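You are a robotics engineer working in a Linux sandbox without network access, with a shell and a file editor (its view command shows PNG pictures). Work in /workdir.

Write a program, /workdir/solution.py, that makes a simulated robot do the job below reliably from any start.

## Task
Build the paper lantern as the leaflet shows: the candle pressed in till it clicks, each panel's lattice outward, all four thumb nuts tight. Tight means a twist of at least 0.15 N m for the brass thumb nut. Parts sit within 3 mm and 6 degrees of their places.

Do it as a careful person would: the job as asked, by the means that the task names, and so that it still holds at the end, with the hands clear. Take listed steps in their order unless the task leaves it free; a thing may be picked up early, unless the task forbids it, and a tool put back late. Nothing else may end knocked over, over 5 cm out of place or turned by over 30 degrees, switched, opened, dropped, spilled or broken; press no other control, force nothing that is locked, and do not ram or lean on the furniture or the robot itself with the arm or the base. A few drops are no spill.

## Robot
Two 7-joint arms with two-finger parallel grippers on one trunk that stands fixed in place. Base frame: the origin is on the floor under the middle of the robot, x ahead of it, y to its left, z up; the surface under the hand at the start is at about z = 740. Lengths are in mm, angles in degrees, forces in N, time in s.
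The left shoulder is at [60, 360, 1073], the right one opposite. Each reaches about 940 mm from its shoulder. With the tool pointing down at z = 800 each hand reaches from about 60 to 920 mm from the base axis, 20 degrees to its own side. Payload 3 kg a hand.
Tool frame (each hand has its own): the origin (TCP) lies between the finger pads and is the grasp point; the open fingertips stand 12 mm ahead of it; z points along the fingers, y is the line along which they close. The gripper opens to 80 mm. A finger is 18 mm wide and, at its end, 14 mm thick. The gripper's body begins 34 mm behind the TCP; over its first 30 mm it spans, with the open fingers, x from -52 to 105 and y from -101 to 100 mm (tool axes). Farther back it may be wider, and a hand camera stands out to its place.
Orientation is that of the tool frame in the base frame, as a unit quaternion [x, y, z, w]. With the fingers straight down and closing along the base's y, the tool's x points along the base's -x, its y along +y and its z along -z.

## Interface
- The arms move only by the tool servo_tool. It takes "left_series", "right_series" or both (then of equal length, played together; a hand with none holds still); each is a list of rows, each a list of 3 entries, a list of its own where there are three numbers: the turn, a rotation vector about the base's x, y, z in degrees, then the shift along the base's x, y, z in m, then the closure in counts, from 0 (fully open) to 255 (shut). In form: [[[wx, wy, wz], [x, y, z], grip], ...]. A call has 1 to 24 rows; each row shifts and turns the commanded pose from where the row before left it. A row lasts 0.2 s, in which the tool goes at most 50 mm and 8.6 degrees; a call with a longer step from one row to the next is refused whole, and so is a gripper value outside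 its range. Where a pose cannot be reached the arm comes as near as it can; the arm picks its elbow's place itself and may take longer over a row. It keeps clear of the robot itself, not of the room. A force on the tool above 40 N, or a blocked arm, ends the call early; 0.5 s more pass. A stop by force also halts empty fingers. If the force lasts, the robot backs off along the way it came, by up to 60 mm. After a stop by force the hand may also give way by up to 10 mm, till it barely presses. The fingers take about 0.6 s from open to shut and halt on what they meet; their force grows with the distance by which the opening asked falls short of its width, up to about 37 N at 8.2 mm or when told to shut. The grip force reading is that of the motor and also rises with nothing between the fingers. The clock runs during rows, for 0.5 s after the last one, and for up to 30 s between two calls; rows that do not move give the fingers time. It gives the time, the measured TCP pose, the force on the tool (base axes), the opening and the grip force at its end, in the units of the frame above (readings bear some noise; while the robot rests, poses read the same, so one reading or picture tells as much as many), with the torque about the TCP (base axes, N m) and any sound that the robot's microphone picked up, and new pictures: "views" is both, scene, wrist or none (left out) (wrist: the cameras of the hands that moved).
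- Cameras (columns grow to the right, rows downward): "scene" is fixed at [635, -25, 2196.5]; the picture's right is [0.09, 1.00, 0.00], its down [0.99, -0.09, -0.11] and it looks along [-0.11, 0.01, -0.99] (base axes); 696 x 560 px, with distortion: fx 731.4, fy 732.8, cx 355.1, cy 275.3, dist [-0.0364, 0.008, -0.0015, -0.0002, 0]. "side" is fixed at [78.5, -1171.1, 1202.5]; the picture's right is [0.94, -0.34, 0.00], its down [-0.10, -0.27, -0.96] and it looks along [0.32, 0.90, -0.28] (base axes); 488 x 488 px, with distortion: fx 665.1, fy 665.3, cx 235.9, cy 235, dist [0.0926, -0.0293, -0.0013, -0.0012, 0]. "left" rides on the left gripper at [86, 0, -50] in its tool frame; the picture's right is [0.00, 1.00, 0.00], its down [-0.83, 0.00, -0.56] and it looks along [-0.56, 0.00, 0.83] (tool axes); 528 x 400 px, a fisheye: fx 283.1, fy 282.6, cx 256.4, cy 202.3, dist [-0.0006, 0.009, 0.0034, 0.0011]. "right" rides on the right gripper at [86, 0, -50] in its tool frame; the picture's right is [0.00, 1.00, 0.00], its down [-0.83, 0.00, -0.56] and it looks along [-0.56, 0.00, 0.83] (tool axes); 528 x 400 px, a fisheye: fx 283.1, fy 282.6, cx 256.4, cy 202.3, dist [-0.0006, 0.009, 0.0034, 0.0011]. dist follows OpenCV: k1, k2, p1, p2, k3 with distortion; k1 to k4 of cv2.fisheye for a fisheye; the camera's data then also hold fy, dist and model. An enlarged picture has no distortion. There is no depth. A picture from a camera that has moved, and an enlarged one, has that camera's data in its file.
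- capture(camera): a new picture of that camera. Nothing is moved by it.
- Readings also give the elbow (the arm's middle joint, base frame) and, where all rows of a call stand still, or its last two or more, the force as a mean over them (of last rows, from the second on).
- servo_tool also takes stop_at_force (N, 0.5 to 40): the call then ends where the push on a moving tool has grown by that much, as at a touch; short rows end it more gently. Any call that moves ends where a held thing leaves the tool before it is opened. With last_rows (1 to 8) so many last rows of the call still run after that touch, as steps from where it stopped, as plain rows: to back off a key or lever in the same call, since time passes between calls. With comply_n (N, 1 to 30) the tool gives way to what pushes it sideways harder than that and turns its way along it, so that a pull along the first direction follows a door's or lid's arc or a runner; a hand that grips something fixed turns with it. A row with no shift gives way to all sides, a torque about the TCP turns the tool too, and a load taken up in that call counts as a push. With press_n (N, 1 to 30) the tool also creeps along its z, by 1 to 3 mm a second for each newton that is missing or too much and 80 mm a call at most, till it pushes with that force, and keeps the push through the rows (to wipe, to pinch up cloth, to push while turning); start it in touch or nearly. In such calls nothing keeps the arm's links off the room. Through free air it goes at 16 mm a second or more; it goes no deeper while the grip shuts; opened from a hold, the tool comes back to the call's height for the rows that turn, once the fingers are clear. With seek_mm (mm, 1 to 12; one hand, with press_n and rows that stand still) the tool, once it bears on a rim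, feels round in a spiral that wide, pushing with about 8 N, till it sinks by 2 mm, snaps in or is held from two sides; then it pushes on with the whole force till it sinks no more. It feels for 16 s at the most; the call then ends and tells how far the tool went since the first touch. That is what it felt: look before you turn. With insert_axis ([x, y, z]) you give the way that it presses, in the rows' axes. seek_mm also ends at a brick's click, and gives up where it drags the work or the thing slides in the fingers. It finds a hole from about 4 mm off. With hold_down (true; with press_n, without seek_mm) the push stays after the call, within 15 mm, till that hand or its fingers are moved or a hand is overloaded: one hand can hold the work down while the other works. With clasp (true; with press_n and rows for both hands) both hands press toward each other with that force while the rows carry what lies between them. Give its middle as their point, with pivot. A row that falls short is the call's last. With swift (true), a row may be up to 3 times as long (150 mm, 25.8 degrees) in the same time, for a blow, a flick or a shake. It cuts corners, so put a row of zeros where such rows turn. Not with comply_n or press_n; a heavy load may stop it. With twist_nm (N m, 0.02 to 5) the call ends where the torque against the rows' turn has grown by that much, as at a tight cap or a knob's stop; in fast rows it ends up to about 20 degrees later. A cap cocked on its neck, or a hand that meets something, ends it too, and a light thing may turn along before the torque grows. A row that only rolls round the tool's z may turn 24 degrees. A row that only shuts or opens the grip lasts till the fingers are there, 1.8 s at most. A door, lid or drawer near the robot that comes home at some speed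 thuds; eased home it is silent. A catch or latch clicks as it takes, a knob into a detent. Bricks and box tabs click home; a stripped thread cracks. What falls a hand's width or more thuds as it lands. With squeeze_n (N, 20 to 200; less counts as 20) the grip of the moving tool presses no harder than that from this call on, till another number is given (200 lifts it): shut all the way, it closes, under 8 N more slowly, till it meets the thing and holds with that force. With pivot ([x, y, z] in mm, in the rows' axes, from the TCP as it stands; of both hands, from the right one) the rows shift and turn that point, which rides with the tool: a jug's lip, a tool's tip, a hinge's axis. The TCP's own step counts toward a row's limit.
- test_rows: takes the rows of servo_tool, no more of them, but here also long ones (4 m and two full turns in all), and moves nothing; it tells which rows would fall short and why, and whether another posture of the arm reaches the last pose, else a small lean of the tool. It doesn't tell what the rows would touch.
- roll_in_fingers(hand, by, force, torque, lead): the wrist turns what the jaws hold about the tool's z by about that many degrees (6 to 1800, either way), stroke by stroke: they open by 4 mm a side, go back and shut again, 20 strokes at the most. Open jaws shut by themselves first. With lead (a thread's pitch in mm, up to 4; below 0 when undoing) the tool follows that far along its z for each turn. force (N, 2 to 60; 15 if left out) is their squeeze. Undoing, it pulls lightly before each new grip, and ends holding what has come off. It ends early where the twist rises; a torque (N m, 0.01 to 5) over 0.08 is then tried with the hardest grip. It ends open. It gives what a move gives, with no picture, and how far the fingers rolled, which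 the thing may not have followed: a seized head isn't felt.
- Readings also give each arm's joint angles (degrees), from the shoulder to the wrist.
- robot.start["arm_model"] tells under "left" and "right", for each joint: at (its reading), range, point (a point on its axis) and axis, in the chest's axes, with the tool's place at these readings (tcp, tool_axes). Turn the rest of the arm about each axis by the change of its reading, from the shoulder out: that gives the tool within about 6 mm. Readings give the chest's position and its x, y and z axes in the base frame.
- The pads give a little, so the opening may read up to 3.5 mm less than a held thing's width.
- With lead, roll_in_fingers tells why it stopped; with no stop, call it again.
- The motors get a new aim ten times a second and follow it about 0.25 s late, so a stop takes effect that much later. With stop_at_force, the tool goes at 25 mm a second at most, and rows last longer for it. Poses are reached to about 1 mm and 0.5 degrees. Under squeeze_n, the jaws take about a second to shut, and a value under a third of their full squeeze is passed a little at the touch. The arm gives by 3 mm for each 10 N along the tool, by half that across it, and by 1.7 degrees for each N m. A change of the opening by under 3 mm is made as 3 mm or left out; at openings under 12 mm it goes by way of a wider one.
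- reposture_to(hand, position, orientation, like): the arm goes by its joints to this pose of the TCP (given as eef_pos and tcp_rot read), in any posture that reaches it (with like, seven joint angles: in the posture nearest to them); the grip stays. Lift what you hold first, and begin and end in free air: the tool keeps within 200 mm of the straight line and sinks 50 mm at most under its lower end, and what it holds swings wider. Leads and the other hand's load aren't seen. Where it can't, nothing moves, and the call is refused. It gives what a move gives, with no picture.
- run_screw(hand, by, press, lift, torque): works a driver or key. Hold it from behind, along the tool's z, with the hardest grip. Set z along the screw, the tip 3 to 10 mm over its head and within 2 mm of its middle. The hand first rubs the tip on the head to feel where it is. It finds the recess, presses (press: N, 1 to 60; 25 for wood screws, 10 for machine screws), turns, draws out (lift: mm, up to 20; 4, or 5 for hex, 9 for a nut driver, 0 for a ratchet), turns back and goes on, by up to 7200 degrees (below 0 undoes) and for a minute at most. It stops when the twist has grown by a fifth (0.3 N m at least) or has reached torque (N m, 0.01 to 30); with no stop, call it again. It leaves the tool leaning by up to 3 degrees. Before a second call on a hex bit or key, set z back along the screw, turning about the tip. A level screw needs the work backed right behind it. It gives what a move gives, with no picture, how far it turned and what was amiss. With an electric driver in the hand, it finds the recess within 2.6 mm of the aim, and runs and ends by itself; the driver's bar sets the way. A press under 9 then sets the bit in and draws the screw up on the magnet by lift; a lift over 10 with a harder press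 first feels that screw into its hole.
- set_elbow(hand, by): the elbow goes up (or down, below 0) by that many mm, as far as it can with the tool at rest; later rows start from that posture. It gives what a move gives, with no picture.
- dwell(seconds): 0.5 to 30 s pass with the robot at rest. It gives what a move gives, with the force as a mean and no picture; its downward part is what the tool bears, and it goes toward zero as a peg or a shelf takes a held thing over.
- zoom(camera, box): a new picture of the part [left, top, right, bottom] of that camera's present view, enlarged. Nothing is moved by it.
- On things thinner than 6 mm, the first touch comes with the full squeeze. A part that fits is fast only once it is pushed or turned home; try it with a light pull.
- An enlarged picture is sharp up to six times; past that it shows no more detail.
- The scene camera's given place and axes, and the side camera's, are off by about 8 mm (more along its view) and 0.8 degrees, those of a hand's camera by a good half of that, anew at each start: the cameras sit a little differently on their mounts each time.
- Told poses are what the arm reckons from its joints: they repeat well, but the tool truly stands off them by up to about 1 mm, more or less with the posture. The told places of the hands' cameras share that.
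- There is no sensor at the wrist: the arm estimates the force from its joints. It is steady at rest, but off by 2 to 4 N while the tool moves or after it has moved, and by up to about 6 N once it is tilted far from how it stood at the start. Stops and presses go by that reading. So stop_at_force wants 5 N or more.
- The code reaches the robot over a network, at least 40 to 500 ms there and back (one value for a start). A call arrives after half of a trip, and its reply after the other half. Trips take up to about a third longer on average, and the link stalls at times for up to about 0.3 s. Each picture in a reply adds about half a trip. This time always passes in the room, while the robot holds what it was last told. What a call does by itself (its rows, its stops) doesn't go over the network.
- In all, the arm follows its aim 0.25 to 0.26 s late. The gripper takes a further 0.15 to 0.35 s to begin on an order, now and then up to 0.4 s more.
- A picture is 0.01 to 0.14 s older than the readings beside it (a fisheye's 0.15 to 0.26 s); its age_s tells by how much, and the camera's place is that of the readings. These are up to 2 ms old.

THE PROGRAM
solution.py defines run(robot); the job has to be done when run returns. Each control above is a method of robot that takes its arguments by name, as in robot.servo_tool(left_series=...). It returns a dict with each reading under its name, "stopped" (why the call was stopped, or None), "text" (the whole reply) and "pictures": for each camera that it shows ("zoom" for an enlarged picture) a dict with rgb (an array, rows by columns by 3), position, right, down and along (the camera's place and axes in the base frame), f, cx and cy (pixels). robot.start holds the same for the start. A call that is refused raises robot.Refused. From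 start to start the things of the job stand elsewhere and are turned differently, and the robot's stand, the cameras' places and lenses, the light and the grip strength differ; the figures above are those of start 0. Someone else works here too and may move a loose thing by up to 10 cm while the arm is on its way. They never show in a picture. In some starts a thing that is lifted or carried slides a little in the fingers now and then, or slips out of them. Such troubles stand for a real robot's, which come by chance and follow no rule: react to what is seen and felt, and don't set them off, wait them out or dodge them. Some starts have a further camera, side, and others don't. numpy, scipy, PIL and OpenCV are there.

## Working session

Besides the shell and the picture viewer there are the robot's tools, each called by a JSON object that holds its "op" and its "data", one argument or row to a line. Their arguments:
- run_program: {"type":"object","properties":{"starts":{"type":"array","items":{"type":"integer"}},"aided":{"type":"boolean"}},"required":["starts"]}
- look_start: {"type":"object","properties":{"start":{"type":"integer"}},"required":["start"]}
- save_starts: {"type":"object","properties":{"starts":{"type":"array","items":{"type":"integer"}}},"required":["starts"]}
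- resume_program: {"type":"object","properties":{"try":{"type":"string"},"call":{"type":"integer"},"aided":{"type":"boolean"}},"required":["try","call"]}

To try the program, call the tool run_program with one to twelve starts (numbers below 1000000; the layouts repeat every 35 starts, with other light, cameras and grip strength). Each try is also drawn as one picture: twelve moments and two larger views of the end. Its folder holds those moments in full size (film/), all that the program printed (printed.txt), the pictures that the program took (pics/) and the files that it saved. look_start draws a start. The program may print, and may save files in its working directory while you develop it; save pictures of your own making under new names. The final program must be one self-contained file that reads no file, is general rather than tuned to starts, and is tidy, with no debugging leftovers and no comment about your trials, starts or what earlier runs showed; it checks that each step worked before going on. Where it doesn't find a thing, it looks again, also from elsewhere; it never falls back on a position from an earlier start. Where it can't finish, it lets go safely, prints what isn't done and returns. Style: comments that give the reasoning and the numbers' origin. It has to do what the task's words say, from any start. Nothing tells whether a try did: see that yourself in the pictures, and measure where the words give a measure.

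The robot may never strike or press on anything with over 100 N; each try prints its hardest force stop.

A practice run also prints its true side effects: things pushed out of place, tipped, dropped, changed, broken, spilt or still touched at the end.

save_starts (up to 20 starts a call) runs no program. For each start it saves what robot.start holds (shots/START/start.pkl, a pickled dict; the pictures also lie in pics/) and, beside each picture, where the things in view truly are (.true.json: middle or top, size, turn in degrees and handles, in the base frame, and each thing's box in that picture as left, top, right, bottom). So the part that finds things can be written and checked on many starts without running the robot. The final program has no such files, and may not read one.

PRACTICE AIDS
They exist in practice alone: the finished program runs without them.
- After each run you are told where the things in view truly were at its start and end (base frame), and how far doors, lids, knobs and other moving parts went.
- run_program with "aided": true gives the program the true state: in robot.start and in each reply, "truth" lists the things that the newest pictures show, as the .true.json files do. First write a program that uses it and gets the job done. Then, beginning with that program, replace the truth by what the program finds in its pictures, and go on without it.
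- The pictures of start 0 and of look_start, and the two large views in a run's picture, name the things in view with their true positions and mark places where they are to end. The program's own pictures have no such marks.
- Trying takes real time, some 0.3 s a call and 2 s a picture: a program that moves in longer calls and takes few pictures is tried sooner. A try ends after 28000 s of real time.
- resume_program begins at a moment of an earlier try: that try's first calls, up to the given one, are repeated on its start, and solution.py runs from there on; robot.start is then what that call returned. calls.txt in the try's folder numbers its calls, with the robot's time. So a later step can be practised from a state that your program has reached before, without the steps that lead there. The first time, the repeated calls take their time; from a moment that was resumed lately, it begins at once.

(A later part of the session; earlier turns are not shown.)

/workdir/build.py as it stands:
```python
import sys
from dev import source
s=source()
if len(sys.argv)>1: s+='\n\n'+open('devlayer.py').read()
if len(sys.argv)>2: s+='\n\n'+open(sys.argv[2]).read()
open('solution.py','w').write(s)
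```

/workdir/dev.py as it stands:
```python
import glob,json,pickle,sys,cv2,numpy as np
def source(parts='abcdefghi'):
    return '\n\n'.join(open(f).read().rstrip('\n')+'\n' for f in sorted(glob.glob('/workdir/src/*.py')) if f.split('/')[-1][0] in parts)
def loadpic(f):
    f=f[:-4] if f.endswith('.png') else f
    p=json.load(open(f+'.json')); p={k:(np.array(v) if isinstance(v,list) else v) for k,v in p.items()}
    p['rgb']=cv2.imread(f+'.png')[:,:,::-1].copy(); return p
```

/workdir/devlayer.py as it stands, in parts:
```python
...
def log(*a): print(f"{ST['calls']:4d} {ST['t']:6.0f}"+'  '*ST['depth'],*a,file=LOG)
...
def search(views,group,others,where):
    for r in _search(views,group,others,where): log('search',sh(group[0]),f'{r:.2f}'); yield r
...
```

View /workdir/m.png

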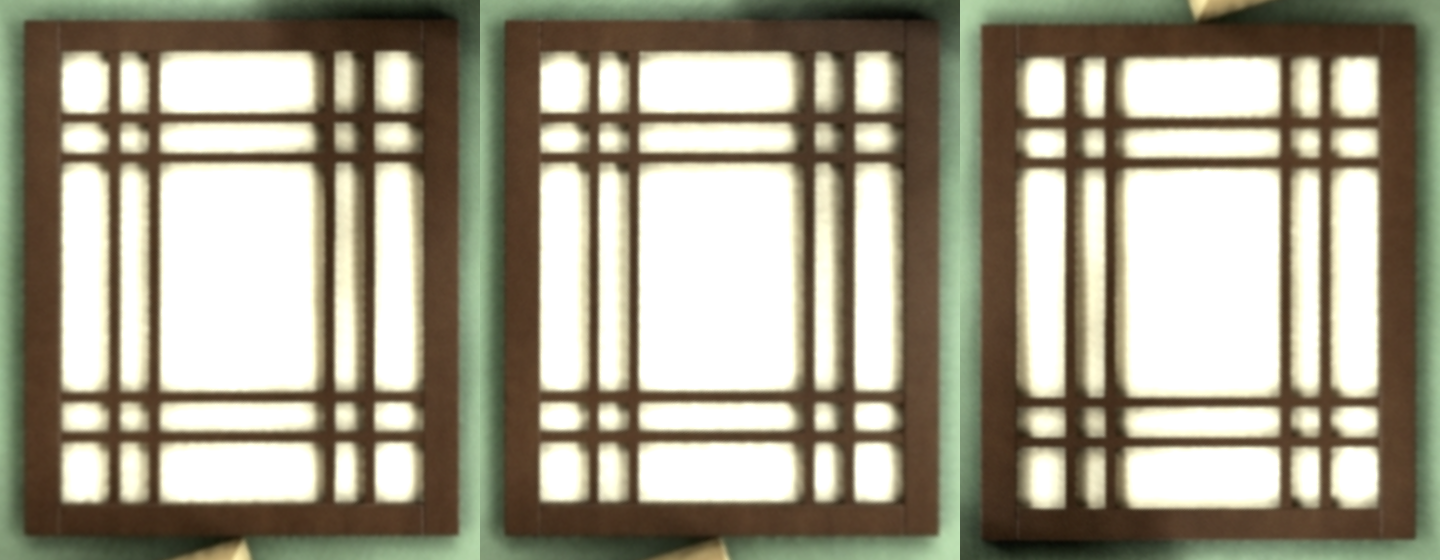

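```bash
cd /workdir && for s in 160 161 166 167; do echo == $s; grep -B5 -A14 "closed to 0.0" runs/072_start$s/log.txt | grep -v joints | cut -c1-170 | grep -E "grasp|search|fit . nut|find_again|plan" | head -9; done; for r in runs/072_start*; do python3 - $r <<'EOF'
import sys,re
L=[l for l in open(sys.argv[1]+'/log.txt') if ' end ' in l]
P={}
for l in L:
    m=re.search(r'end (\w+)\((\S+) (\S+)',l)
    if m: P[m[1]]=float(m[2]),float(m[3])
print(sys.argv[1][-3:],'frame-base',[round(a-b,1) for a,b in zip(P['frame'],P['base'])],end='; ')
EOF
done
```

```text
== 160
 348    640   plan     => right nut(485.5 -333.7 740.0|-0.5 0.0 0.0) grip(0.0 0.0 18.5|-135.0 0.0 -180.0)c0.1 seat(511.0 -9.1 914.0|74.8 0.0 0.0)
 351    645   fit 1 nut:1.00 | nut(0.7 -1.8 -0.3|-4.2 0.0 0.0) 
 351    645   > grasp  right nut(486.2 -335.5 740.0|-4.6 0.0 0.0) grip(0.0 0.0 18.5|-135.0 0.0 -180.0)c0.1
 355    652     !! grasp the fingers closed to 0.0 mm, not on the nut
 357    656   plan     => right nut(486.2 -335.5 740.0|-4.6 0.0 0.0) grip(0.0 0.0 18.5|-150.0 0.0 -180.0)c0.1 seat(511.0 -9.1 914.0|74.8 0.0 0.0)
 360    668   fit 1 nut:0.00 | nut(0.0 0.0 0.0|0.0 0.0 0.0) f360_10
 360    668   > find_again  right nut(486.2 -335.5 740.0|-4.6 0.0 0.0)
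 362    671     search nut(508.3 -243.1 740.0|-4.6 0.0 0.0) 0.74
 362    671     fit 1 nut:1.00 | nut(-0.0 0.2 -0.1|-3.5 0.0 0.0) 
== 161
 758   2074   fit 1 nut:1.00 | nut(-0.9 0.6 -0.3|7.0 0.0 0.0) 
 759   2074   plan     => right nut(542.9 -109.3 740.0|17.0 0.0 0.0) grip(0.0 0.0 18.5|-165.0 0.0 -180.0)c0.1 seat(477.3 146.4 914.0|83.6 0.0 0.0)
 760   2080   > grasp  right nut(542.9 -109.3 740.0|17.0 0.0 0.0) grip(0.0 0.0 18.5|-165.0 0.0 -180.0)c0.1
 764   2088     !! grasp the fingers closed to 0.0 mm, not on the nut
 766   2092   plan     => right nut(542.9 -109.3 740.0|17.0 0.0 0.0) grip(0.0 0.0 18.5|-150.0 0.0 -180.0)c0.1 seat(477.3 146.4 914.0|83.6 0.0 0.0)
 769   2101   fit 1 nut:0.00 | nut(0.0 0.0 0.0|-0.0 0.0 0.0) f769_63
 769   2101   > find_again  right nut(542.9 -109.3 740.0|17.0 0.0 0.0)
 771   2104     search nut(568.1 -172.6 740.0|17.0 0.0 0.0) 0.77
 771   2104     fit 1 nut:1.00 | nut(-0.6 0.5 -0.0|5.8 0.0 0.0) 
== 166
 474   1003   plan     => right nut(744.3 -132.9 740.0|1.5 0.0 0.0) grip(0.0 0.0 18.5|-135.0 0.0 -180.0)c0.1 seat(338.4 -42.6 914.0|42.0 0.0 0.0)
 477   1018   fit 1 nut:1.00 | nut(0.6 -0.7 -0.4|-2.0 0.0 0.0) 
 477   1018   > grasp  right nut(744.9 -133.6 740.0|-0.5 0.0 0.0) grip(0.0 0.0 18.5|-135.0 0.0 -180.0)c0.1
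 481   1025     !! grasp the fingers closed to 0.0 mm, not on the nut
 483   1028   plan     => right nut(744.9 -133.6 740.0|-0.5 0.0 0.0) grip(0.0 0.0 18.5|-120.0 0.0 -180.0)c0.1 seat(338.4 -42.6 914.0|42.0 0.0 0.0)
 486   1042   fit 1 nut:0.00 | nut(0.0 0.0 0.0|0.0 0.0 0.0) f486_33
 486   1042   > find_again  right nut(744.9 -133.6 740.0|-0.5 0.0 0.0)
 488   1045     search nut(821.9 -130.0 740.0|-0.5 0.0 0.0) 0.70
 488   1045     fit 1 nut:1.00 | nut(0.3 0.1 -0.1|-0.6 0.0 0.0) 
== 167
 504   1174   plan     => right nut(628.7 -80.4 740.0|5.0 0.0 0.0) grip(0.0 0.0 18.5|-165.0 0.0 -180.0)c0.1 seat(387.7 72.3 914.0|86.3 0.0 0.0)
 507   1186   fit 1 nut:1.00 | nut(-0.4 0.8 -0.5|4.0 0.0 0.0) 
 507   1186   > grasp  right nut(628.3 -79.7 740.0|8.9 0.0 0.0) grip(0.0 0.0 18.5|-165.0 0.0 -180.0)c0.1
 511   1193     !! grasp the fingers closed to 0.0 mm, not on the nut
 513   1197   plan     => right nut(628.3 -79.7 740.0|8.9 0.0 0.0) grip(0.0 0.0 18.5|-150.0 0.0 -180.0)c0.1 seat(387.7 72.3 914.0|86.3 0.0 0.0)
 516   1206   fit 1 nut:0.00 | nut(-0.0 -0.0 0.0|-0.0 0.0 0.0) f516_10
 516   1206   > find_again  right nut(628.3 -79.7 740.0|8.9 0.0 0.0)
 518   1209     search nut(586.7 -154.1 740.0|8.9 0.0 0.0) 0.72
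 518   1209     fit 1 nut:1.00 | nut(-0.8 0.3 -0.1|-0.6 0.0 0.0) 
149 frame-base [0.3, -0.3]; 158 frame-base [0.6, 0.0]; 159 frame-base [0.2, 1.0]; 160 frame-base [1.4, -1.4]; 161 frame-base [0.2, 0.6]; 162 frame-base [-0.6, 1.7]; 163 frame-base [1.3, 1.2]; 164 frame-base [0.4, -0.1]; 165 frame-base [0.4, 0.6]; 166 frame-base [-0.2, 0.3]; 167 frame-base [0.1, 0.2]; 168 frame-base [2.1, 0.9]; 
```

```bash
cd /workdir && python3 build.py && python3 t_unused.py; wc -l solution.py; cp solution.py final_b.py; cp -r src src_ctx17; grep -n "open(\|pickle\|devlayer\|log.txt" solution.py | head; diff final_a.py final_b.py
```

```text
unused []
taking unused locals {'grip', 'thing'}
undefined set()
longest 137
2832 solution.py
237c237
< # The hand camera on its mount as it is told (columns: right, down, along, place in the tool frame).
---
> # The hand camera on its mount as it is meant to sit (columns: right, down, along, place in the tool frame).
310c310
<     def __init__(self, picture, mount, balance, screens):
---
>     def __init__(self, picture, told_mount, mount, balance, screens):
312c312
<         self.tool = told_pose(picture) @ inverse(MOUNT)
---
>         self.tool = told_pose(picture) @ inverse(told_mount)
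751c751,753
<         self.mount = Thing("camera", MOUNT, solids=[])
---
>         self.mount = Thing("camera", MOUNT, solids=[])       # where the camera truly sits
>         self.told_mount = MOUNT                              # and where the robot takes it to sit
>         self.bias = np.zeros(3)                              # from the readings to the camera's data
766c768
<         measured = pose(*reply[self.name + "_eef_pos"])
---
>         measured = pose(*self.bias + reply[self.name + "_eef_pos"])
956a959,961
>         """The readings and the camera's data differ on the tool's place by a steady 0.6 mm or so, and
>         by 0.3 at random. More than 1.4 comes from the mount. Parts are measured by the camera's
>         data, so the readings are brought in line with these."""
959,960c964,968
<         view = View(picture, self.mount, self.balance, hand_solids(self.opening))
<         self.hand.pose = view.tool   # the camera's data tell it with more digits
---
>             offset = apply(inverse(self.hand.pose @ MOUNT), np.array(picture["position"]))
>             self.told_mount = MOUNT @ pose(*offset * (np.abs(offset) > 1.4))
>         view = View(picture, self.told_mount, self.mount, self.balance, hand_solids(self.opening))
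>         self.bias[:2] += 0.2 * (view.tool - self.hand.pose)[:2, 3].clip(-1, 1)
>         self.hand.pose = view.tool
```

```bash
cd /workdir && grep -n "def taking" -A28 solution.py | head -60; sed -n 945,975p solution.py; awk 'length>120{print FILENAME": "FNR": "length}' solution.py
```

```text
1165:    def taking(self, thing, grip):
1166-        return self
1167-
1168-
1169-class TiltedSeat(Seat):
1170-    """Its place is that of the tool: the part is set on the table below, as it then hangs."""
1171-
1172:    def taking(self, thing, grip):
1173-        place = self.place @ inverse(grip.place)
1174-        lowest = min(apply(place, solid.corners)[:, 2].min() for solid in thing.solids)
1175-        if tilt_of(place) < tilt_of(thing.pose) - 65:
1176-            return Seat(raised(place, TABLE - lowest), cost=self.cost)
1177-        return None
1178-
1179-
1180-def plans_for(arm, thing, choices, seats, obstacles, tried):
1181-    """Ways (cost, grip, seat) in which this arm can take the thing and set it down. A grip that has
1182-    been tried on it counts as worse."""
1183-    plans = []
1184-    costs = {grip: grip.cost + 1.2 * tried.count((arm, thing, grip)) for grip in choices}
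1185-    for grip in sorted(choices, key=costs.get):
1186-        if plans and costs[grip] > min(plan[0] for plan in plans):
1187-            break
1188-        start = thing.pose @ grip.start
1189-        start_room = column_room(arm, start, grip.opening, obstacles)
1190-        for seat in filter(None, [seat.taking(thing, grip) for seat in seats if start_room > 0]):
1191-            end = seat.pose @ grip.place
1192-            end_room = column_room(arm, end, grip.opening, obstacles, seat.heights(thing.kind)[0])
1193-            if end_room > 0:
1194-                # Room counts most; then a short way for the last joint, well within its range. A wrist
1195-                # that is all but straight follows badly.
1196-                turns = np.array([arm.wrist_turn(start), arm.wrist_turn(end)]) + 40
1197-                strain = np.ptp(turns) / 300 + (np.abs(turns) / 400 + (np.abs(turns) - 100).clip(0) / 80).sum()
1198-                strain += sum(max(15 - arm.wrist_bend(T), 0) for T in (start, end)) / 10
1199-                plans.append((costs[grip] + seat.cost + 5 / (1 + start_room) + 5 / (1 + end_room) + strain, grip, seat))
1200-    return plans
        """The tool at this wrist turn and height, its camera that far short of the point."""
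        yaw, leaning = self.heading(pose(*point)) + self.side * turn, tool(0, 0, 0, 0, lean)
        return self.pulled_in(pose(*point[:2], height, yaw) @ pose(-(leaning @ MOUNT)[0, 3] - short) @ leaning)

    def would_follow(self, *legs):
        """The robot's own word on a way. It takes 24 rows and two full turns, so it is told every
        few poses of each leg, and the leg's end."""
        step = max(3, 1 + sum(map(len, legs)) // (24 - len(legs)))
        path = [T for leg in legs for T in leg[::-step][::-1]]
        turns = np.cumsum([np.linalg.norm(turn_between(a, b)) for a, b in zip([self.aim, *path], path)])
        verdict = self.robot.test_rows(**self.rows(path[:np.searchsorted(turns, 700)], self.aim))
        return not any("fall short" in key for key in verdict)

    def view(self, picture):
        """The readings and the camera's data differ on the tool's place by a steady 0.6 mm or so, and
        by 0.3 at random. More than 1.4 comes from the mount. Parts are measured by the camera's
        data, so the readings are brought in line with these."""
        if self.balance is None:
            self.balance, self.lens = colour_balance(picture), Lens(picture)
            offset = apply(inverse(self.hand.pose @ MOUNT), np.array(picture["position"]))
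            self.told_mount = MOUNT @ pose(*offset * (np.abs(offset) > 1.4))
        view = View(picture, self.told_mount, self.mount, self.balance, hand_solids(self.opening))
        self.bias[:2] += 0.2 * (view.tool - self.hand.pose)[:2, 3].clip(-1, 1)
        self.hand.pose = view.tool
        return view

    def look(self):
        return self.view(self.robot.capture(camera=self.name)["pictures"][self.name])

    def zoom(self, points, margin=8):
        """An enlarged picture of these points, or the wide one if they fill most of it."""
solution.py: 142: 124
solution.py: 302: 122
solution.py: 540: 128
solution.py: 707: 123
solution.py: 709: 121
solution.py: 1111: 130
solution.py: 1128: 122
solution.py: 1133: 123
solution.py: 1150: 130
solution.py: 1248: 128
solution.py: 1350: 130
solution.py: 1415: 127
solution.py: 1603: 124
solution.py: 1608: 125
solution.py: 1613: 125
solution.py: 1679: 131
solution.py: 1730: 121
solution.py: 1863: 122
solution.py: 1886: 121
solution.py: 1930: 137
solution.py: 1988: 124
solution.py: 2100: 131
solution.py: 2109: 124
solution.py: 2117: 121
solution.py: 2124: 123
solution.py: 2268: 123
solution.py: 2316: 125
solution.py: 2366: 125
solution.py: 2376: 126
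solution.py: 2449: 128
solution.py: 2470: 128
solution.py: 2651: 124
```

{"op": "run_program", "data": {
  "starts": [169,170,171,172,173,174,175,176,177,178,179,180]
}}

```text
start 169: the program ran to its end; ended at 1775 s after 688 calls; force stops 0; side effects: none; picture: runs/073_start169/film.png
truly, at the start (base frame, mm): lantern base middle [660.0, 140.0, 760.0], turned -90.0 degrees; lantern post middle [686.0, -38.0, 835.0], turned -34.0 degrees; paper panel middle [540.0, 343.0, 812.0], turned -88.0 degrees; lantern post middle [652.0, -87.0, 835.0], turned -124.0 degrees; paper panel middle [585.0, 344.0, 812.0], turned -88.0 degrees; lantern post middle [701.0, -121.0, 835.0], turned 56.0 degrees; paper panel middle [620.0, 346.0, 812.0], turned -88.0 degrees; lantern post middle [735.0, -72.0, 835.0], turned 146.0 degrees; paper panel middle [665.0, 347.0, 812.0], turned -88.0 degrees; lantern top frame middle [627.0, 582.0, 747.0], turned -161.0 degrees; candle middle [504.0, 207.0, 758.0], turned -158.0 degrees; brass thumb nut middle [571.0, -298.0, 748.0], turned -165.0 degrees; brass thumb nut middle [728.0, -251.0, 748.0], turned -145.0 degrees; brass thumb nut middle [774.0, 88.0, 748.0], turned 132.0 degrees; brass thumb nut middle [534.0, 73.0, 748.0], turned 147.0 degrees; post stand middle [694.0, -79.0, 754.0], turned -124.0 degrees
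truly, at the end (base frame, mm): lantern base middle [435.0, -84.0, 760.0], turned -51.0 degrees; lantern post middle [351.0, -76.0, 837.0], turned -54.0 degrees; paper panel middle [398.0, -38.0, 835.0], turned -140.0 degrees; lantern post middle [444.0, 0.0, 837.0], turned -145.0 degrees; paper panel middle [473.0, -131.0, 834.0], turned 40.0 degrees; lantern post middle [427.0, -169.0, 837.0], turned 35.0 degrees; paper panel middle [482.0, -47.0, 834.0], turned 130.0 degrees; lantern post middle [520.0, -93.0, 837.0], turned 125.0 degrees; paper panel middle [389.0, -122.0, 835.0], turned -51.0 degrees; lantern top frame middle [437.0, -84.0, 907.0], turned 129.0 degrees; candle middle [435.0, -84.0, 800.0], turned -66.0 degrees; brass thumb nut middle [444.0, -1.0, 923.0], turned -112.0 degrees; brass thumb nut middle [352.0, -76.0, 923.0], turned -130.0 degrees; brass thumb nut middle [427.0, -169.0, 923.0], turned 37.0 degrees; brass thumb nut middle [520.0, -93.0, 922.0], turned 167.0 degrees
Setback: the base is no longer where it was measured
Setback: the nut has slipped from the fingers
The lantern is built.

start 170: the program ran to its end; ended at 1812 s after 657 calls; force stops 0; side effects: none; picture: runs/073_start170/film.png
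truly, at the start (base frame, mm): lantern base middle [556.0, 15.0, 760.0], turned -92.0 degrees; lantern post middle [711.0, -138.0, 835.0], turned 6.0 degrees; paper panel middle [574.0, 203.0, 812.0], turned -81.0 degrees; lantern post middle [717.0, -198.0, 835.0], turned -84.0 degrees; paper panel middle [618.0, 210.0, 812.0], turned -81.0 degrees; lantern post middle [777.0, -192.0, 835.0], turned 96.0 degrees; paper panel middle [653.0, 215.0, 812.0], turned -81.0 degrees; lantern post middle [771.0, -132.0, 835.0], turned -174.0 degrees; paper panel middle [697.0, 222.0, 812.0], turned -81.0 degrees; lantern top frame middle [408.0, 315.0, 747.0], turned -118.0 degrees; candle middle [635.0, -373.0, 758.0], turned 155.0 degrees; brass thumb nut middle [531.0, -107.0, 748.0], turned 123.0 degrees; brass thumb nut middle [638.0, -188.0, 748.0], turned -37.0 degrees; brass thumb nut middle [708.0, 51.0, 748.0], turned -130.0 degrees; brass thumb nut middle [673.0, -66.0, 748.0], turned 39.0 degrees; panel stand middle [635.0, 212.0, 753.0], turned -81.0 degrees
truly, at the end (base frame, mm): lantern base middle [443.0, -1.0, 760.0], turned -134.0 degrees; lantern post middle [444.0, -86.0, 837.0], turned 42.0 degrees; paper panel middle [401.0, -44.0, 834.0], turned -44.0 degrees; lantern post middle [358.0, -2.0, 837.0], turned -48.0 degrees; paper panel middle [486.0, -43.0, 834.0], turned 46.0 degrees; lantern post middle [528.0, 0.0, 837.0], turned 131.0 degrees; paper panel middle [485.0, 42.0, 834.0], turned 136.0 degrees; lantern post middle [442.0, 84.0, 837.0], turned -139.0 degrees; paper panel middle [400.0, 41.0, 834.0], turned -134.0 degrees; lantern top frame middle [444.0, -1.0, 907.0], turned -134.0 degrees; candle middle [443.0, -1.0, 800.0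], turned -59.0 degrees; brass thumb nut middle [358.0, -2.0, 922.0], turned 52.0 degrees; brass thumb nut middle [442.0, 84.0, 922.0], turned 25.0 degrees; brass thumb nut middle [443.0, -86.0, 923.0], turned 145.0 degrees; brass thumb nut middle [528.0, 0.0, 923.0], turned -22.0 degrees
The lantern is built.

start 171: the program ran to its end; ended at 1883 s after 671 calls; force stops 0; side effects: none; picture: runs/073_start171/film.png
truly, at the start (base frame, mm): lantern base middle [791.0, 99.0, 760.0], turned 12.0 degrees; lantern post middle [792.0, -45.0, 835.0], turned -2.0 degrees; paper panel middle [638.0, 295.0, 812.0], turned -86.0 degrees; lantern post middle [790.0, -105.0, 835.0], turned -92.0 degrees; paper panel middle [683.0, 298.0, 812.0], turned -86.0 degrees; lantern post middle [850.0, -108.0, 835.0], turned 88.0 degrees; paper panel middle [718.0, 301.0, 812.0], turned -86.0 degrees; lantern post middle [852.0, -48.0, 835.0], turned 178.0 degrees; paper panel middle [762.0, 304.0, 812.0], turned -86.0 degrees; lantern top frame middle [837.0, 529.0, 747.0], turned -77.0 degrees; candle middle [832.0, -196.0, 758.0], turned -2.0 degrees; brass thumb nut middle [522.0, 20.0, 748.0], turned -142.0 degrees; brass thumb nut middle [640.0, 124.0, 748.0], turned 143.0 degrees; brass thumb nut middle [743.0, -180.0, 748.0], turned -109.0 degrees; brass thumb nut middle [923.0, -251.0, 748.0], turned 98.0 degrees; panel stand middle [700.0, 299.0, 753.0], turned -86.0 degrees
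truly, at the end (base frame, mm): lantern base middle [454.0, 135.0, 760.0], turned -30.0 degrees; lantern post middle [476.0, 53.0, 837.0], turned 57.0 degrees; paper panel middle [425.0, 83.0, 834.0], turned -29.0 degrees; lantern post middle [372.0, 112.0, 837.0], turned -34.0 degrees; paper panel middle [507.0, 105.0, 834.0], turned 61.0 degrees; lantern post middle [432.0, 216.0, 837.0], turned -124.0 degrees; paper panel middle [484.0, 187.0, 834.0], turned 151.0 degrees; lantern post middle [536.0, 157.0, 837.0], turned 146.0 degrees; paper panel middle [402.0, 164.0, 834.0], turned -119.0 degrees; lantern top frame middle [454.0, 135.0, 907.0], turned -119.0 degrees; candle middle [454.0, 135.0, 800.0], turned -36.0 degrees; brass thumb nut middle [476.0, 53.0, 922.0], turned 171.0 degrees; brass thumb nut middle [373.0, 112.0, 922.0], turned 89.0 degrees; brass thumb nut middle [432.0, 216.0, 922.0], turned -49.0 degrees; brass thumb nut middle [536.0, 157.0, 922.0], turned -178.0 degrees
The lantern is built.

start 172: the program ran to its end; ended at 2067 s after 797 calls; force stops 0; side effects: none; picture: runs/073_start172/film.png
truly, at the start (base frame, mm): lantern base middle [790.0, -54.0, 760.0], turned 5.0 degrees; lantern post middle [679.0, -201.0, 835.0], turned 6.0 degrees; paper panel middle [717.0, 120.0, 812.0], turned -86.0 degrees; lantern post middle [685.0, -260.0, 835.0], turned -84.0 degrees; paper panel middle [761.0, 123.0, 812.0], turned -86.0 degrees; lantern post middle [745.0, -254.0, 835.0], turned 96.0 degrees; paper panel middle [797.0, 125.0, 812.0], turned -86.0 degrees; lantern post middle [739.0, -194.0, 835.0], turned -174.0 degrees; paper panel middle [841.0, 128.0, 812.0], turned -86.0 degrees; lantern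 top frame middle [575.0, 286.0, 747.0], turned -94.0 degrees; candle middle [489.0, -101.0, 758.0], turned -104.0 degrees; brass thumb nut middle [863.0, -338.0, 748.0], turned -9.0 degrees; brass thumb nut middle [810.0, -330.0, 748.0], turned -57.0 degrees; brass thumb nut middle [789.0, -464.0, 748.0], turned -126.0 degrees; brass thumb nut middle [674.0, -389.0, 748.0], turned -96.0 degrees; post stand middle [712.0, -227.0, 754.0], turned -84.0 degrees
truly, at the end (base frame, mm): lantern base middle [441.0, 40.0, 760.0], turned -40.0 degrees; lantern post middle [449.0, -45.0, 837.0], turned 46.0 degrees; paper panel middle [395.0, 77.0, 834.0], turned -129.0 degrees; lantern post middle [356.0, 32.0, 837.0], turned -43.0 degrees; paper panel middle [487.0, 1.0, 834.0], turned 51.0 degrees; lantern post middle [525.0, 47.0, 837.0], turned 136.0 degrees; paper panel middle [479.0, 86.0, 834.0], turned 141.0 degrees; lantern post middle [433.0, 124.0, 837.0], turned -133.0 degrees; paper panel middle [402.0, -6.0, 834.0], turned -39.0 degrees; lantern top frame middle [441.0, 40.0, 907.0], turned -130.0 degrees; candle middle [441.0, 40.0, 800.0], turned -55.0 degrees; brass thumb nut middle [525.0, 47.0, 922.0], turned 60.0 degrees; brass thumb nut middle [433.0, 124.0, 922.0], turned 22.0 degrees; brass thumb nut middle [449.0, -45.0, 922.0], turned -13.0 degrees; brass thumb nut middle [356.0, 32.0, 922.0], turned -32.0 degrees
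Setback: the post has slipped from the fingers
Setback: the nut has slipped from the fingers
The lantern is built.

start 173: the program ran to its end; ended at 1665 s after 680 calls; force stops 0; side effects: none; picture: runs/073_start173/film.png
truly, at the start (base frame, mm): lantern base middle [575.0, -106.0, 760.0], turned -86.0 degrees; lantern post middle [710.0, -229.0, 835.0], turned 12.0 degrees; paper panel middle [587.0, 71.0, 812.0], turned -66.0 degrees; lantern post middle [723.0, -288.0, 835.0], turned -78.0 degrees; paper panel middle [627.0, 89.0, 812.0], turned -66.0 degrees; lantern post middle [782.0, -275.0, 835.0], turned 102.0 degrees; paper panel middle [659.0, 104.0, 812.0], turned -66.0 degrees; lantern post middle [769.0, -216.0, 835.0], turned -168.0 degrees; paper panel middle [700.0, 123.0, 812.0], turned -66.0 degrees; lantern top frame middle [741.0, 329.0, 747.0], turned 15.0 degrees; candle middle [754.0, -109.0, 758.0], turned -68.0 degrees; brass thumb nut middle [605.0, -250.0, 748.0], turned 13.0 degrees; brass thumb nut middle [860.0, -310.0, 748.0], turned -148.0 degrees; brass thumb nut middle [584.0, -313.0, 748.0], turned -44.0 degrees; brass thumb nut middle [816.0, -373.0, 748.0], turned 18.0 degrees; panel stand middle [643.0, 97.0, 753.0], turned -66.0 degrees
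truly, at the end (base frame, mm): lantern base middle [465.0, -124.0, 760.0], turned -51.0 degrees; lantern post middle [456.0, -208.0, 837.0], turned 35.0 degrees; paper panel middle [418.0, -162.0, 834.0], turned -50.0 degrees; lantern post middle [381.0, -115.0, 837.0], turned -55.0 degrees; paper panel middle [503.0, -170.0, 834.0], turned 40.0 degrees; lantern post middle [549.0, -133.0, 837.0], turned 125.0 degrees; paper panel middle [511.0, -86.0, 834.0], turned 130.0 degrees; lantern post middle [474.0, -40.0, 837.0], turned -144.0 degrees; paper panel middle [427.0, -77.0, 834.0], turned -140.0 degrees; lantern top frame middle [465.0, -124.0, 907.0], turned -50.0 degrees; candle middle [465.0, -124.0, 800.0], turned -3.0 degrees; brass thumb nut middle [549.0, -133.0, 922.0], turned 26.0 degrees; brass thumb nut middle [456.0, -208.0, 922.0], turned -131.0 degrees; brass thumb nut middle [381.0, -115.0, 922.0], turned -21.0 degrees; brass thumb nut middle [474.0, -40.0, 922.0], turned 41.0 degrees
Setback: the candle has been moved
Setback: the candle has slipped from the fingers
The lantern is built.

start 174: the program ran to its end; ended at 2100 s after 796 calls; force stops 0; side effects: none; picture: runs/073_start174/film.png
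truly, at the start (base frame, mm): lantern base middle [538.0, 82.0, 760.0], turned 167.0 degrees; lantern post middle [825.0, -36.0, 835.0], turned -12.0 degrees; paper panel middle [591.0, 347.0, 812.0], turned -95.0 degrees; lantern post middle [813.0, -95.0, 835.0], turned -102.0 degrees; paper panel middle [635.0, 343.0, 812.0], turned -95.0 degrees; lantern post middle [871.0, -107.0, 835.0], turned 78.0 degrees; paper panel middle [671.0, 340.0, 812.0], turned -95.0 degrees; lantern post middle [884.0, -49.0, 835.0], turned 168.0 degrees; paper panel middle [715.0, 336.0, 812.0], turned -95.0 degrees; lantern top frame middle [695.0, 571.0, 747.0], turned -109.0 degrees; candle middle [854.0, 303.0, 758.0], turned -127.0 degrees; brass thumb nut middle [655.0, -149.0, 748.0], turned -70.0 degrees; brass thumb nut middle [706.0, -134.0, 748.0], turned 178.0 degrees; brass thumb nut middle [843.0, 125.0, 748.0], turned 46.0 degrees; brass thumb nut middle [675.0, 46.0, 748.0], turned -147.0 degrees; post stand middle [848.0, -72.0, 754.0], turned -102.0 degrees
truly, at the end (base frame, mm): lantern base middle [495.0, 94.0, 760.0], turned 148.0 degrees; lantern post middle [514.0, 11.0, 837.0], turned 54.0 degrees; paper panel middle [464.0, 43.0, 834.0], turned -31.0 degrees; lantern post middle [476.0, 177.0, 837.0], turned -125.0 degrees; paper panel middle [527.0, 145.0, 834.0], turned 149.0 degrees; lantern post middle [413.0, 74.0, 837.0], turned -36.0 degrees; paper panel middle [546.0, 62.0, 834.0], turned 59.0 degrees; lantern post middle [578.0, 113.0, 837.0], turned 144.0 degrees; paper panel middle [444.0, 126.0, 834.0], turned -121.0 degrees; lantern top frame middle [496.0, 94.0, 907.0], turned -121.0 degrees; candle middle [495.0, 94.0, 800.0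], turned -141.0 degrees; brass thumb nut middle [514.0, 11.0, 922.0], turned -109.0 degrees; brass thumb nut middle [476.0, 177.0, 922.0], turned -118.0 degrees; brass thumb nut middle [413.0, 74.0, 922.0], turned -158.0 degrees; brass thumb nut middle [578.0, 113.0, 922.0], turned 169.0 degrees
Setback: the post did not lie in the fingers as it should
Setback: the left arm was stopped on its way: stopped in row 5 (left hand): the held thing left the tool; the commanded pose is now the measured one
Setback: the nut has slipped from the fingers
The lantern is built.

start 175: the program ran to its end; ended at 1606 s after 634 calls; force stops 0; side effects: none; picture: runs/073_start175/film.png
truly, at the start (base frame, mm): lantern base middle [503.0, -68.0, 760.0], turned 88.0 degrees; lantern post middle [644.0, -164.0, 835.0], turned 16.0 degrees; paper panel middle [642.0, 225.0, 812.0], turned -100.0 degrees; lantern post middle [660.0, -221.0, 835.0], turned -74.0 degrees; paper panel middle [686.0, 217.0, 812.0], turned -100.0 degrees; lantern post middle [718.0, -205.0, 835.0], turned 106.0 degrees; paper panel middle [721.0, 211.0, 812.0], turned -100.0 degrees; lantern post middle [701.0, -147.0, 835.0], turned -164.0 degrees; paper panel middle [764.0, 204.0, 812.0], turned -100.0 degrees; lantern top frame middle [440.0, 354.0, 747.0], turned -92.0 degrees; candle middle [461.0, -413.0, 758.0], turned -143.0 degrees; brass thumb nut middle [752.0, 6.0, 748.0], turned -92.0 degrees; brass thumb nut middle [545.0, -182.0, 748.0], turned -176.0 degrees; brass thumb nut middle [671.0, -336.0, 748.0], turned -168.0 degrees; brass thumb nut middle [697.0, -45.0, 748.0], turned 90.0 degrees; panel stand middle [703.0, 214.0, 753.0], turned -100.0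 degrees
truly, at the end (base frame, mm): lantern base middle [479.0, -12.0, 760.0], turned 47.0 degrees; lantern post middle [483.0, -96.0, 837.0], turned 44.0 degrees; paper panel middle [439.0, -56.0, 835.0], turned -42.0 degrees; lantern post middle [395.0, -15.0, 837.0], turned -46.0 degrees; paper panel middle [523.0, -52.0, 835.0], turned 48.0 degrees; lantern post middle [563.0, -8.0, 837.0], turned 134.0 degrees; paper panel middle [519.0, 32.0, 834.0], turned 138.0 degrees; lantern post middle [475.0, 73.0, 837.0], turned -136.0 degrees; paper panel middle [435.0, 29.0, 834.0], turned -132.0 degrees; lantern top frame middle [479.0, -12.0, 907.0], turned -132.0 degrees; candle middle [479.0, -12.0, 800.0], turned -43.0 degrees; brass thumb nut middle [395.0, -15.0, 922.0], turned -148.0 degrees; brass thumb nut middle [482.0, -96.0, 923.0], turned 112.0 degrees; brass thumb nut middle [475.0, 73.0, 922.0], turned -118.0 degrees; brass thumb nut middle [563.0, -8.0, 923.0], turned 22.0 degrees
The lantern is built.

start 176: the program ran to its end; ended at 1462 s after 601 calls; force stops 0; side effects: none; picture: runs/073_start176/film.png
truly, at the start (base frame, mm): lantern base middle [646.0, 29.0, 760.0], turned 161.0 degrees; lantern post middle [670.0, -110.0, 835.0], turned 0.0 degrees; paper panel middle [631.0, 230.0, 812.0], turned -96.0 degrees; lantern post middle [670.0, -170.0, 835.0], turned -90.0 degrees; paper panel middle [675.0, 225.0, 812.0], turned -96.0 degrees; lantern post middle [730.0, -170.0, 835.0], turned 90.0 degrees; paper panel middle [711.0, 221.0, 812.0], turned -96.0 degrees; lantern post middle [730.0, -110.0, 835.0], turned -180.0 degrees; paper panel middle [755.0, 216.0, 812.0], turned -96.0 degrees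; lantern top frame middle [470.0, 339.0, 747.0], turned 127.0 degrees; candle middle [667.0, -292.0, 758.0], turned 145.0 degrees; brass thumb nut middle [741.0, -234.0, 748.0], turned -89.0 degrees; brass thumb nut middle [526.0, -115.0, 748.0], turned -71.0 degrees; brass thumb nut middle [863.0, -302.0, 748.0], turned 87.0 degrees; brass thumb nut middle [393.0, -196.0, 748.0], turned 97.0 degrees; panel stand middle [693.0, 223.0, 753.0], turned -96.0 degrees
truly, at the end (base frame, mm): lantern base middle [456.0, 54.0, 760.0], turned 142.0 degrees; lantern post middle [372.0, 43.0, 837.0], turned -42.0 degrees; paper panel middle [419.0, 7.0, 834.0], turned -37.0 degrees; lantern post middle [467.0, -30.0, 837.0], turned 48.0 degrees; paper panel middle [503.0, 17.0, 834.0], turned 53.0 degrees; lantern post middle [445.0, 138.0, 837.0], turned -132.0 degrees; paper panel middle [493.0, 101.0, 834.0], turned 143.0 degrees; lantern post middle [540.0, 64.0, 837.0], turned 138.0 degrees; paper panel middle [409.0, 91.0, 834.0], turned -127.0 degrees; lantern top frame middle [456.0, 55.0, 907.0], turned 53.0 degrees; candle middle [456.0, 54.0, 800.0], turned 158.0 degrees; brass thumb nut middle [540.0, 64.0, 922.0], turned -148.0 degrees; brass thumb nut middle [445.0, 138.0, 922.0], turned -136.0 degrees; brass thumb nut middle [372.0, 43.0, 922.0], turned 160.0 degrees; brass thumb nut middle [467.0, -30.0, 922.0], turned 43.0 degrees
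The lantern is built.

start 177: the program ran to its end; ended at 1670 s after 604 calls; force stops 0; side effects: none; picture: runs/073_start177/film.png
truly, at the start (base frame, mm): lantern base middle [575.0, 37.0, 760.0], turned 66.0 degrees; lantern post middle [670.0, -110.0, 835.0], turned 0.0 degrees; paper panel middle [505.0, 226.0, 812.0], turned -66.0 degrees; lantern post middle [670.0, -170.0, 835.0], turned -90.0 degrees; paper panel middle [546.0, 244.0, 812.0], turned -66.0 degrees; lantern post middle [730.0, -170.0, 835.0], turned 90.0 degrees; paper panel middle [578.0, 258.0, 812.0], turned -66.0 degrees; lantern post middle [730.0, -110.0, 835.0], turned 180.0 degrees; paper panel middle [619.0, 276.0, 812.0], turned -66.0 degrees; lantern top frame middle [613.0, 446.0, 747.0], turned -176.0 degrees; candle middle [588.0, -229.0, 758.0], turned 86.0 degrees; brass thumb nut middle [808.0, -286.0, 748.0], turned 84.0 degrees; brass thumb nut middle [763.0, -242.0, 748.0], turned -60.0 degrees; brass thumb nut middle [616.0, -100.0, 748.0], turned -91.0 degrees; brass thumb nut middle [515.0, -181.0, 748.0], turned 70.0 degrees; panel stand middle [562.0, 251.0, 753.0], turned -66.0 degrees
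truly, at the end (base frame, mm): lantern base middle [441.0, -11.0, 760.0], turned 45.0 degrees; lantern post middle [357.0, -11.0, 837.0], turned -48.0 degrees; paper panel middle [399.0, -53.0, 835.0], turned -45.0 degrees; lantern post middle [441.0, -95.0, 838.0], turned 41.0 degrees; paper panel middle [484.0, -53.0, 835.0], turned 46.0 degrees; lantern post middle [441.0, 74.0, 837.0], turned -138.0 degrees; paper panel middle [483.0, 32.0, 835.0], turned 136.0 degrees; lantern post middle [526.0, -10.0, 838.0], turned 131.0 degrees; paper panel middle [399.0, 31.0, 835.0], turned -135.0 degrees; lantern top frame middle [442.0, -10.0, 907.0], turned 135.0 degrees; candle middle [441.0, -11.0, 800.0], turned 150.0 degrees; brass thumb nut middle [356.0, -11.0, 923.0], turned 130.0 degrees; brass thumb nut middle [441.0, 74.0, 923.0], turned -9.0 degrees; brass thumb nut middle [525.0, -10.0, 923.0], turned -40.0 degrees; brass thumb nut middle [441.0, -95.0, 923.0], turned 7.0 degrees
The lantern is built.

start 178: the program ran to its end; ended at 891 s after 457 calls; force stops 0; side effects: none; picture: runs/073_start178/film.png
truly, at the start (base frame, mm): lantern base middle [717.0, -70.0, 760.0], turned -6.0 degrees; lantern post middle [677.0, -214.0, 835.0], turned -19.0 degrees; paper panel middle [643.0, 137.0, 812.0], turned -90.0 degrees; lantern post middle [657.0, -271.0, 835.0], turned -109.0 degrees; paper panel middle [687.0, 137.0, 812.0], turned -90.0 degrees; lantern post middle [714.0, -290.0, 835.0], turned 71.0 degrees; paper panel middle [723.0, 137.0, 812.0], turned -90.0 degrees; lantern post middle [734.0, -234.0, 835.0], turned 161.0 degrees; paper panel middle [767.0, 138.0, 812.0], turned -90.0 degrees; lantern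 top frame middle [567.0, 322.0, 747.0], turned 172.0 degrees; candle middle [738.0, -418.0, 758.0], turned 5.0 degrees; brass thumb nut middle [921.0, -242.0, 748.0], turned 136.0 degrees; brass thumb nut middle [462.0, -82.0, 748.0], turned -16.0 degrees; brass thumb nut middle [804.0, -245.0, 748.0], turned -56.0 degrees; brass thumb nut middle [581.0, -190.0, 748.0], turned 74.0 degrees; post stand middle [696.0, -252.0, 754.0], turned -109.0 degrees
truly, at the end (base frame, mm): lantern base middle [447.0, 49.0, 760.0], turned -38.0 degrees; lantern post middle [457.0, -35.0, 837.0], turned 54.0 degrees; paper panel middle [409.0, 2.0, 834.0], turned -38.0 degrees; lantern post middle [437.0, 133.0, 837.0], turned -128.0 degrees; paper panel middle [493.0, 12.0, 834.0], turned 52.0 degrees; lantern post middle [531.0, 59.0, 837.0], turned 142.0 degrees; paper panel middle [744.0, 29.0, 757.0], turned 92.0 degrees; lantern post middle [362.0, 39.0, 837.0], turned -38.0 degrees; paper panel middle [399.0, 86.0, 834.0], turned -128.0 degrees; lantern top frame middle [567.0, 322.0, 747.0], turned 172.0 degrees; candle middle [447.0, 49.0, 800.0], turned -23.0 degrees; brass thumb nut middle [872.0, -237.0, 748.0], turned 131.0 degrees; brass thumb nut middle [321.0, -156.0, 748.0], turned -31.0 degrees; brass thumb nut middle [804.0, -245.0, 748.0], turned -56.0 degrees; brass thumb nut middle [581.0, -190.0, 748.0], turned 74.0 degrees
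Setback: the post has slipped from the fingers
Setback: the panel has slipped from the fingers
Setback: the panel lies where no hand gets at it
Setback: the panel lies where no hand gets at it
Setback: the panel lies where no hand gets at it
Setback: the panel lies where no hand gets at it
Setback: the panel lies where no hand gets at it
Setback: the panel lies where no hand gets at it
Setback: the panel lies where no hand gets at it
Setback: the panel lies where no hand gets at it
Setback: the panel lies where no hand gets at it
Setback: the panel lies where no hand gets at it
Setback: the panel lies where no hand gets at it
Setback: the panel lies where no hand gets at it
Setback: the panel lies where no hand gets at it
Setback: the panel lies where no hand gets at it
Setback: the panel lies where no hand gets at it
Setback: the panel lies where no hand gets at it
Setback: the panel lies where no hand gets at it
Giving up: a step failed again and again
Not done, left to fit: 1 of 4 panels, 1 of 1 top frame, 4 of 4 thumb nuts

start 179: the program ran to its end; ended at 1987 s after 768 calls; force stops 3, the hardest at 40 N; side effects: none; picture: runs/073_start179/film.png
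truly, at the start (base frame, mm): lantern base middle [557.0, -55.0, 760.0], turned -169.0 degrees; lantern post middle [727.0, -161.0, 835.0], turned -13.0 degrees; paper panel middle [694.0, 126.0, 812.0], turned -83.0 degrees; lantern post middle [713.0, -219.0, 835.0], turned -103.0 degrees; paper panel middle [737.0, 131.0, 812.0], turned -83.0 degrees; lantern post middle [771.0, -233.0, 835.0], turned 77.0 degrees; paper panel middle [773.0, 136.0, 812.0], turned -83.0 degrees; lantern post middle [785.0, -175.0, 835.0], turned 167.0 degrees; paper panel middle [817.0, 142.0, 812.0], turned -83.0 degrees; lantern top frame middle [661.0, 407.0, 747.0], turned 66.0 degrees; candle middle [569.0, -352.0, 758.0], turned 116.0 degrees; brass thumb nut middle [634.0, -365.0, 748.0], turned -44.0 degrees; brass thumb nut middle [613.0, -255.0, 748.0], turned 126.0 degrees; brass thumb nut middle [436.0, -101.0, 748.0], turned -139.0 degrees; brass thumb nut middle [691.0, -368.0, 748.0], turned -20.0 degrees; post stand middle [749.0, -197.0, 754.0], turned -103.0 degrees
truly, at the end (base frame, mm): lantern base middle [495.0, 76.0, 760.0], turned 147.0 degrees; lantern post middle [412.0, 57.0, 837.0], turned -33.0 degrees; paper panel middle [462.0, 25.0, 834.0], turned -33.0 degrees; lantern post middle [513.0, -7.0, 837.0], turned 58.0 degrees; paper panel middle [546.0, 43.0, 834.0], turned 57.0 degrees; lantern post middle [477.0, 159.0, 837.0], turned -123.0 degrees; paper panel middle [602.0, 415.0, 742.0], turned -111.0 degrees; lantern post middle [578.0, 94.0, 837.0], turned 147.0 degrees; paper panel middle [444.0, 107.0, 834.0], turned -123.0 degrees; lantern top frame middle [738.0, 378.0, 747.0], turned 69.0 degrees; candle middle [495.0, 76.0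, 800.0], turned 163.0 degrees; brass thumb nut middle [634.0, -365.0, 748.0], turned -44.0 degrees; brass thumb nut middle [613.0, -255.0, 748.0], turned 126.0 degrees; brass thumb nut middle [436.0, -101.0, 748.0], turned -139.0 degrees; brass thumb nut middle [691.0, -368.0, 748.0], turned -20.0 degrees
Setback: the panel has slipped from the fingers
Setback: the fallen panel did not come up
Setback: the fallen panel did not come up
Setback: the fallen panel did not come up
Setback: the fallen panel did not come up
Setback: the fallen panel did not come up
Setback: the fallen panel did not come up
Setback: the fallen panel did not come up
Setback: the fallen panel did not come up
Setback: the fallen panel did not come up
Setback: the fallen panel did not come up
Setback: the fallen panel did not come up
Setback: the fallen panel did not come up
Setback: the fallen panel did not come up
Setback: the fallen panel did not come up
Setback: the fallen panel did not come up
Setback: the fallen panel did not come up
Setback: the fallen panel did not come up
Giving up: a step failed again and again
Not done, left to fit: 1 of 4 panels, 1 of 1 top frame, 4 of 4 thumb nuts

start 180: the program ran to its end; ended at 1834 s after 680 calls; force stops 0; side effects: none; picture: runs/073_start180/film.png
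truly, at the start (base frame, mm): lantern base middle [723.0, -10.0, 760.0], turned -176.0 degrees; lantern post middle [728.0, -172.0, 835.0], turned 11.0 degrees; paper panel middle [646.0, 167.0, 812.0], turned -88.0 degrees; lantern post middle [740.0, -231.0, 835.0], turned -79.0 degrees; paper panel middle [690.0, 169.0, 812.0], turned -88.0 degrees; lantern post middle [799.0, -219.0, 835.0], turned 101.0 degrees; paper panel middle [726.0, 170.0, 812.0], turned -88.0 degrees; lantern post middle [787.0, -160.0, 835.0], turned -169.0 degrees; paper panel middle [770.0, 172.0, 812.0], turned -88.0 degrees; lantern top frame middle [830.0, 364.0, 747.0], turned 85.0 degrees; candle middle [582.0, -377.0, 758.0], turned 77.0 degrees; brass thumb nut middle [838.0, 24.0, 748.0], turned 150.0 degrees; brass thumb nut middle [804.0, -365.0, 748.0], turned -28.0 degrees; brass thumb nut middle [891.0, -297.0, 748.0], turned -92.0 degrees; brass thumb nut middle [584.0, -216.0, 748.0], turned 148.0 degrees; post stand middle [764.0, -195.0, 754.0], turned -79.0 degrees
truly, at the end (base frame, mm): lantern base middle [490.0, -55.0, 760.0], turned -134.0 degrees; lantern post middle [491.0, -140.0, 837.0], turned 41.0 degrees; paper panel middle [448.0, -99.0, 834.0], turned -44.0 degrees; lantern post middle [405.0, -57.0, 837.0], turned -48.0 degrees; paper panel middle [531.0, -13.0, 834.0], turned 137.0 degrees; lantern post middle [575.0, -54.0, 837.0], turned 132.0 degrees; paper panel middle [533.0, -97.0, 834.0], turned 46.0 degrees; lantern post middle [488.0, 29.0, 837.0], turned -138.0 degrees; paper panel middle [447.0, -14.0, 834.0], turned -133.0 degrees; lantern top frame middle [490.0, -55.0, 907.0], turned 46.0 degrees; candle middle [490.0, -55.0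, 800.0], turned 151.0 degrees; brass thumb nut middle [491.0, -140.0, 922.0], turned 51.0 degrees; brass thumb nut middle [488.0, 29.0, 922.0], turned 9.0 degrees; brass thumb nut middle [575.0, -54.0, 922.0], turned -69.0 degrees; brass thumb nut middle [405.0, -57.0, 922.0], turned 170.0 degrees
Setback: the base is no longer where it was measured
The lantern is built.
```

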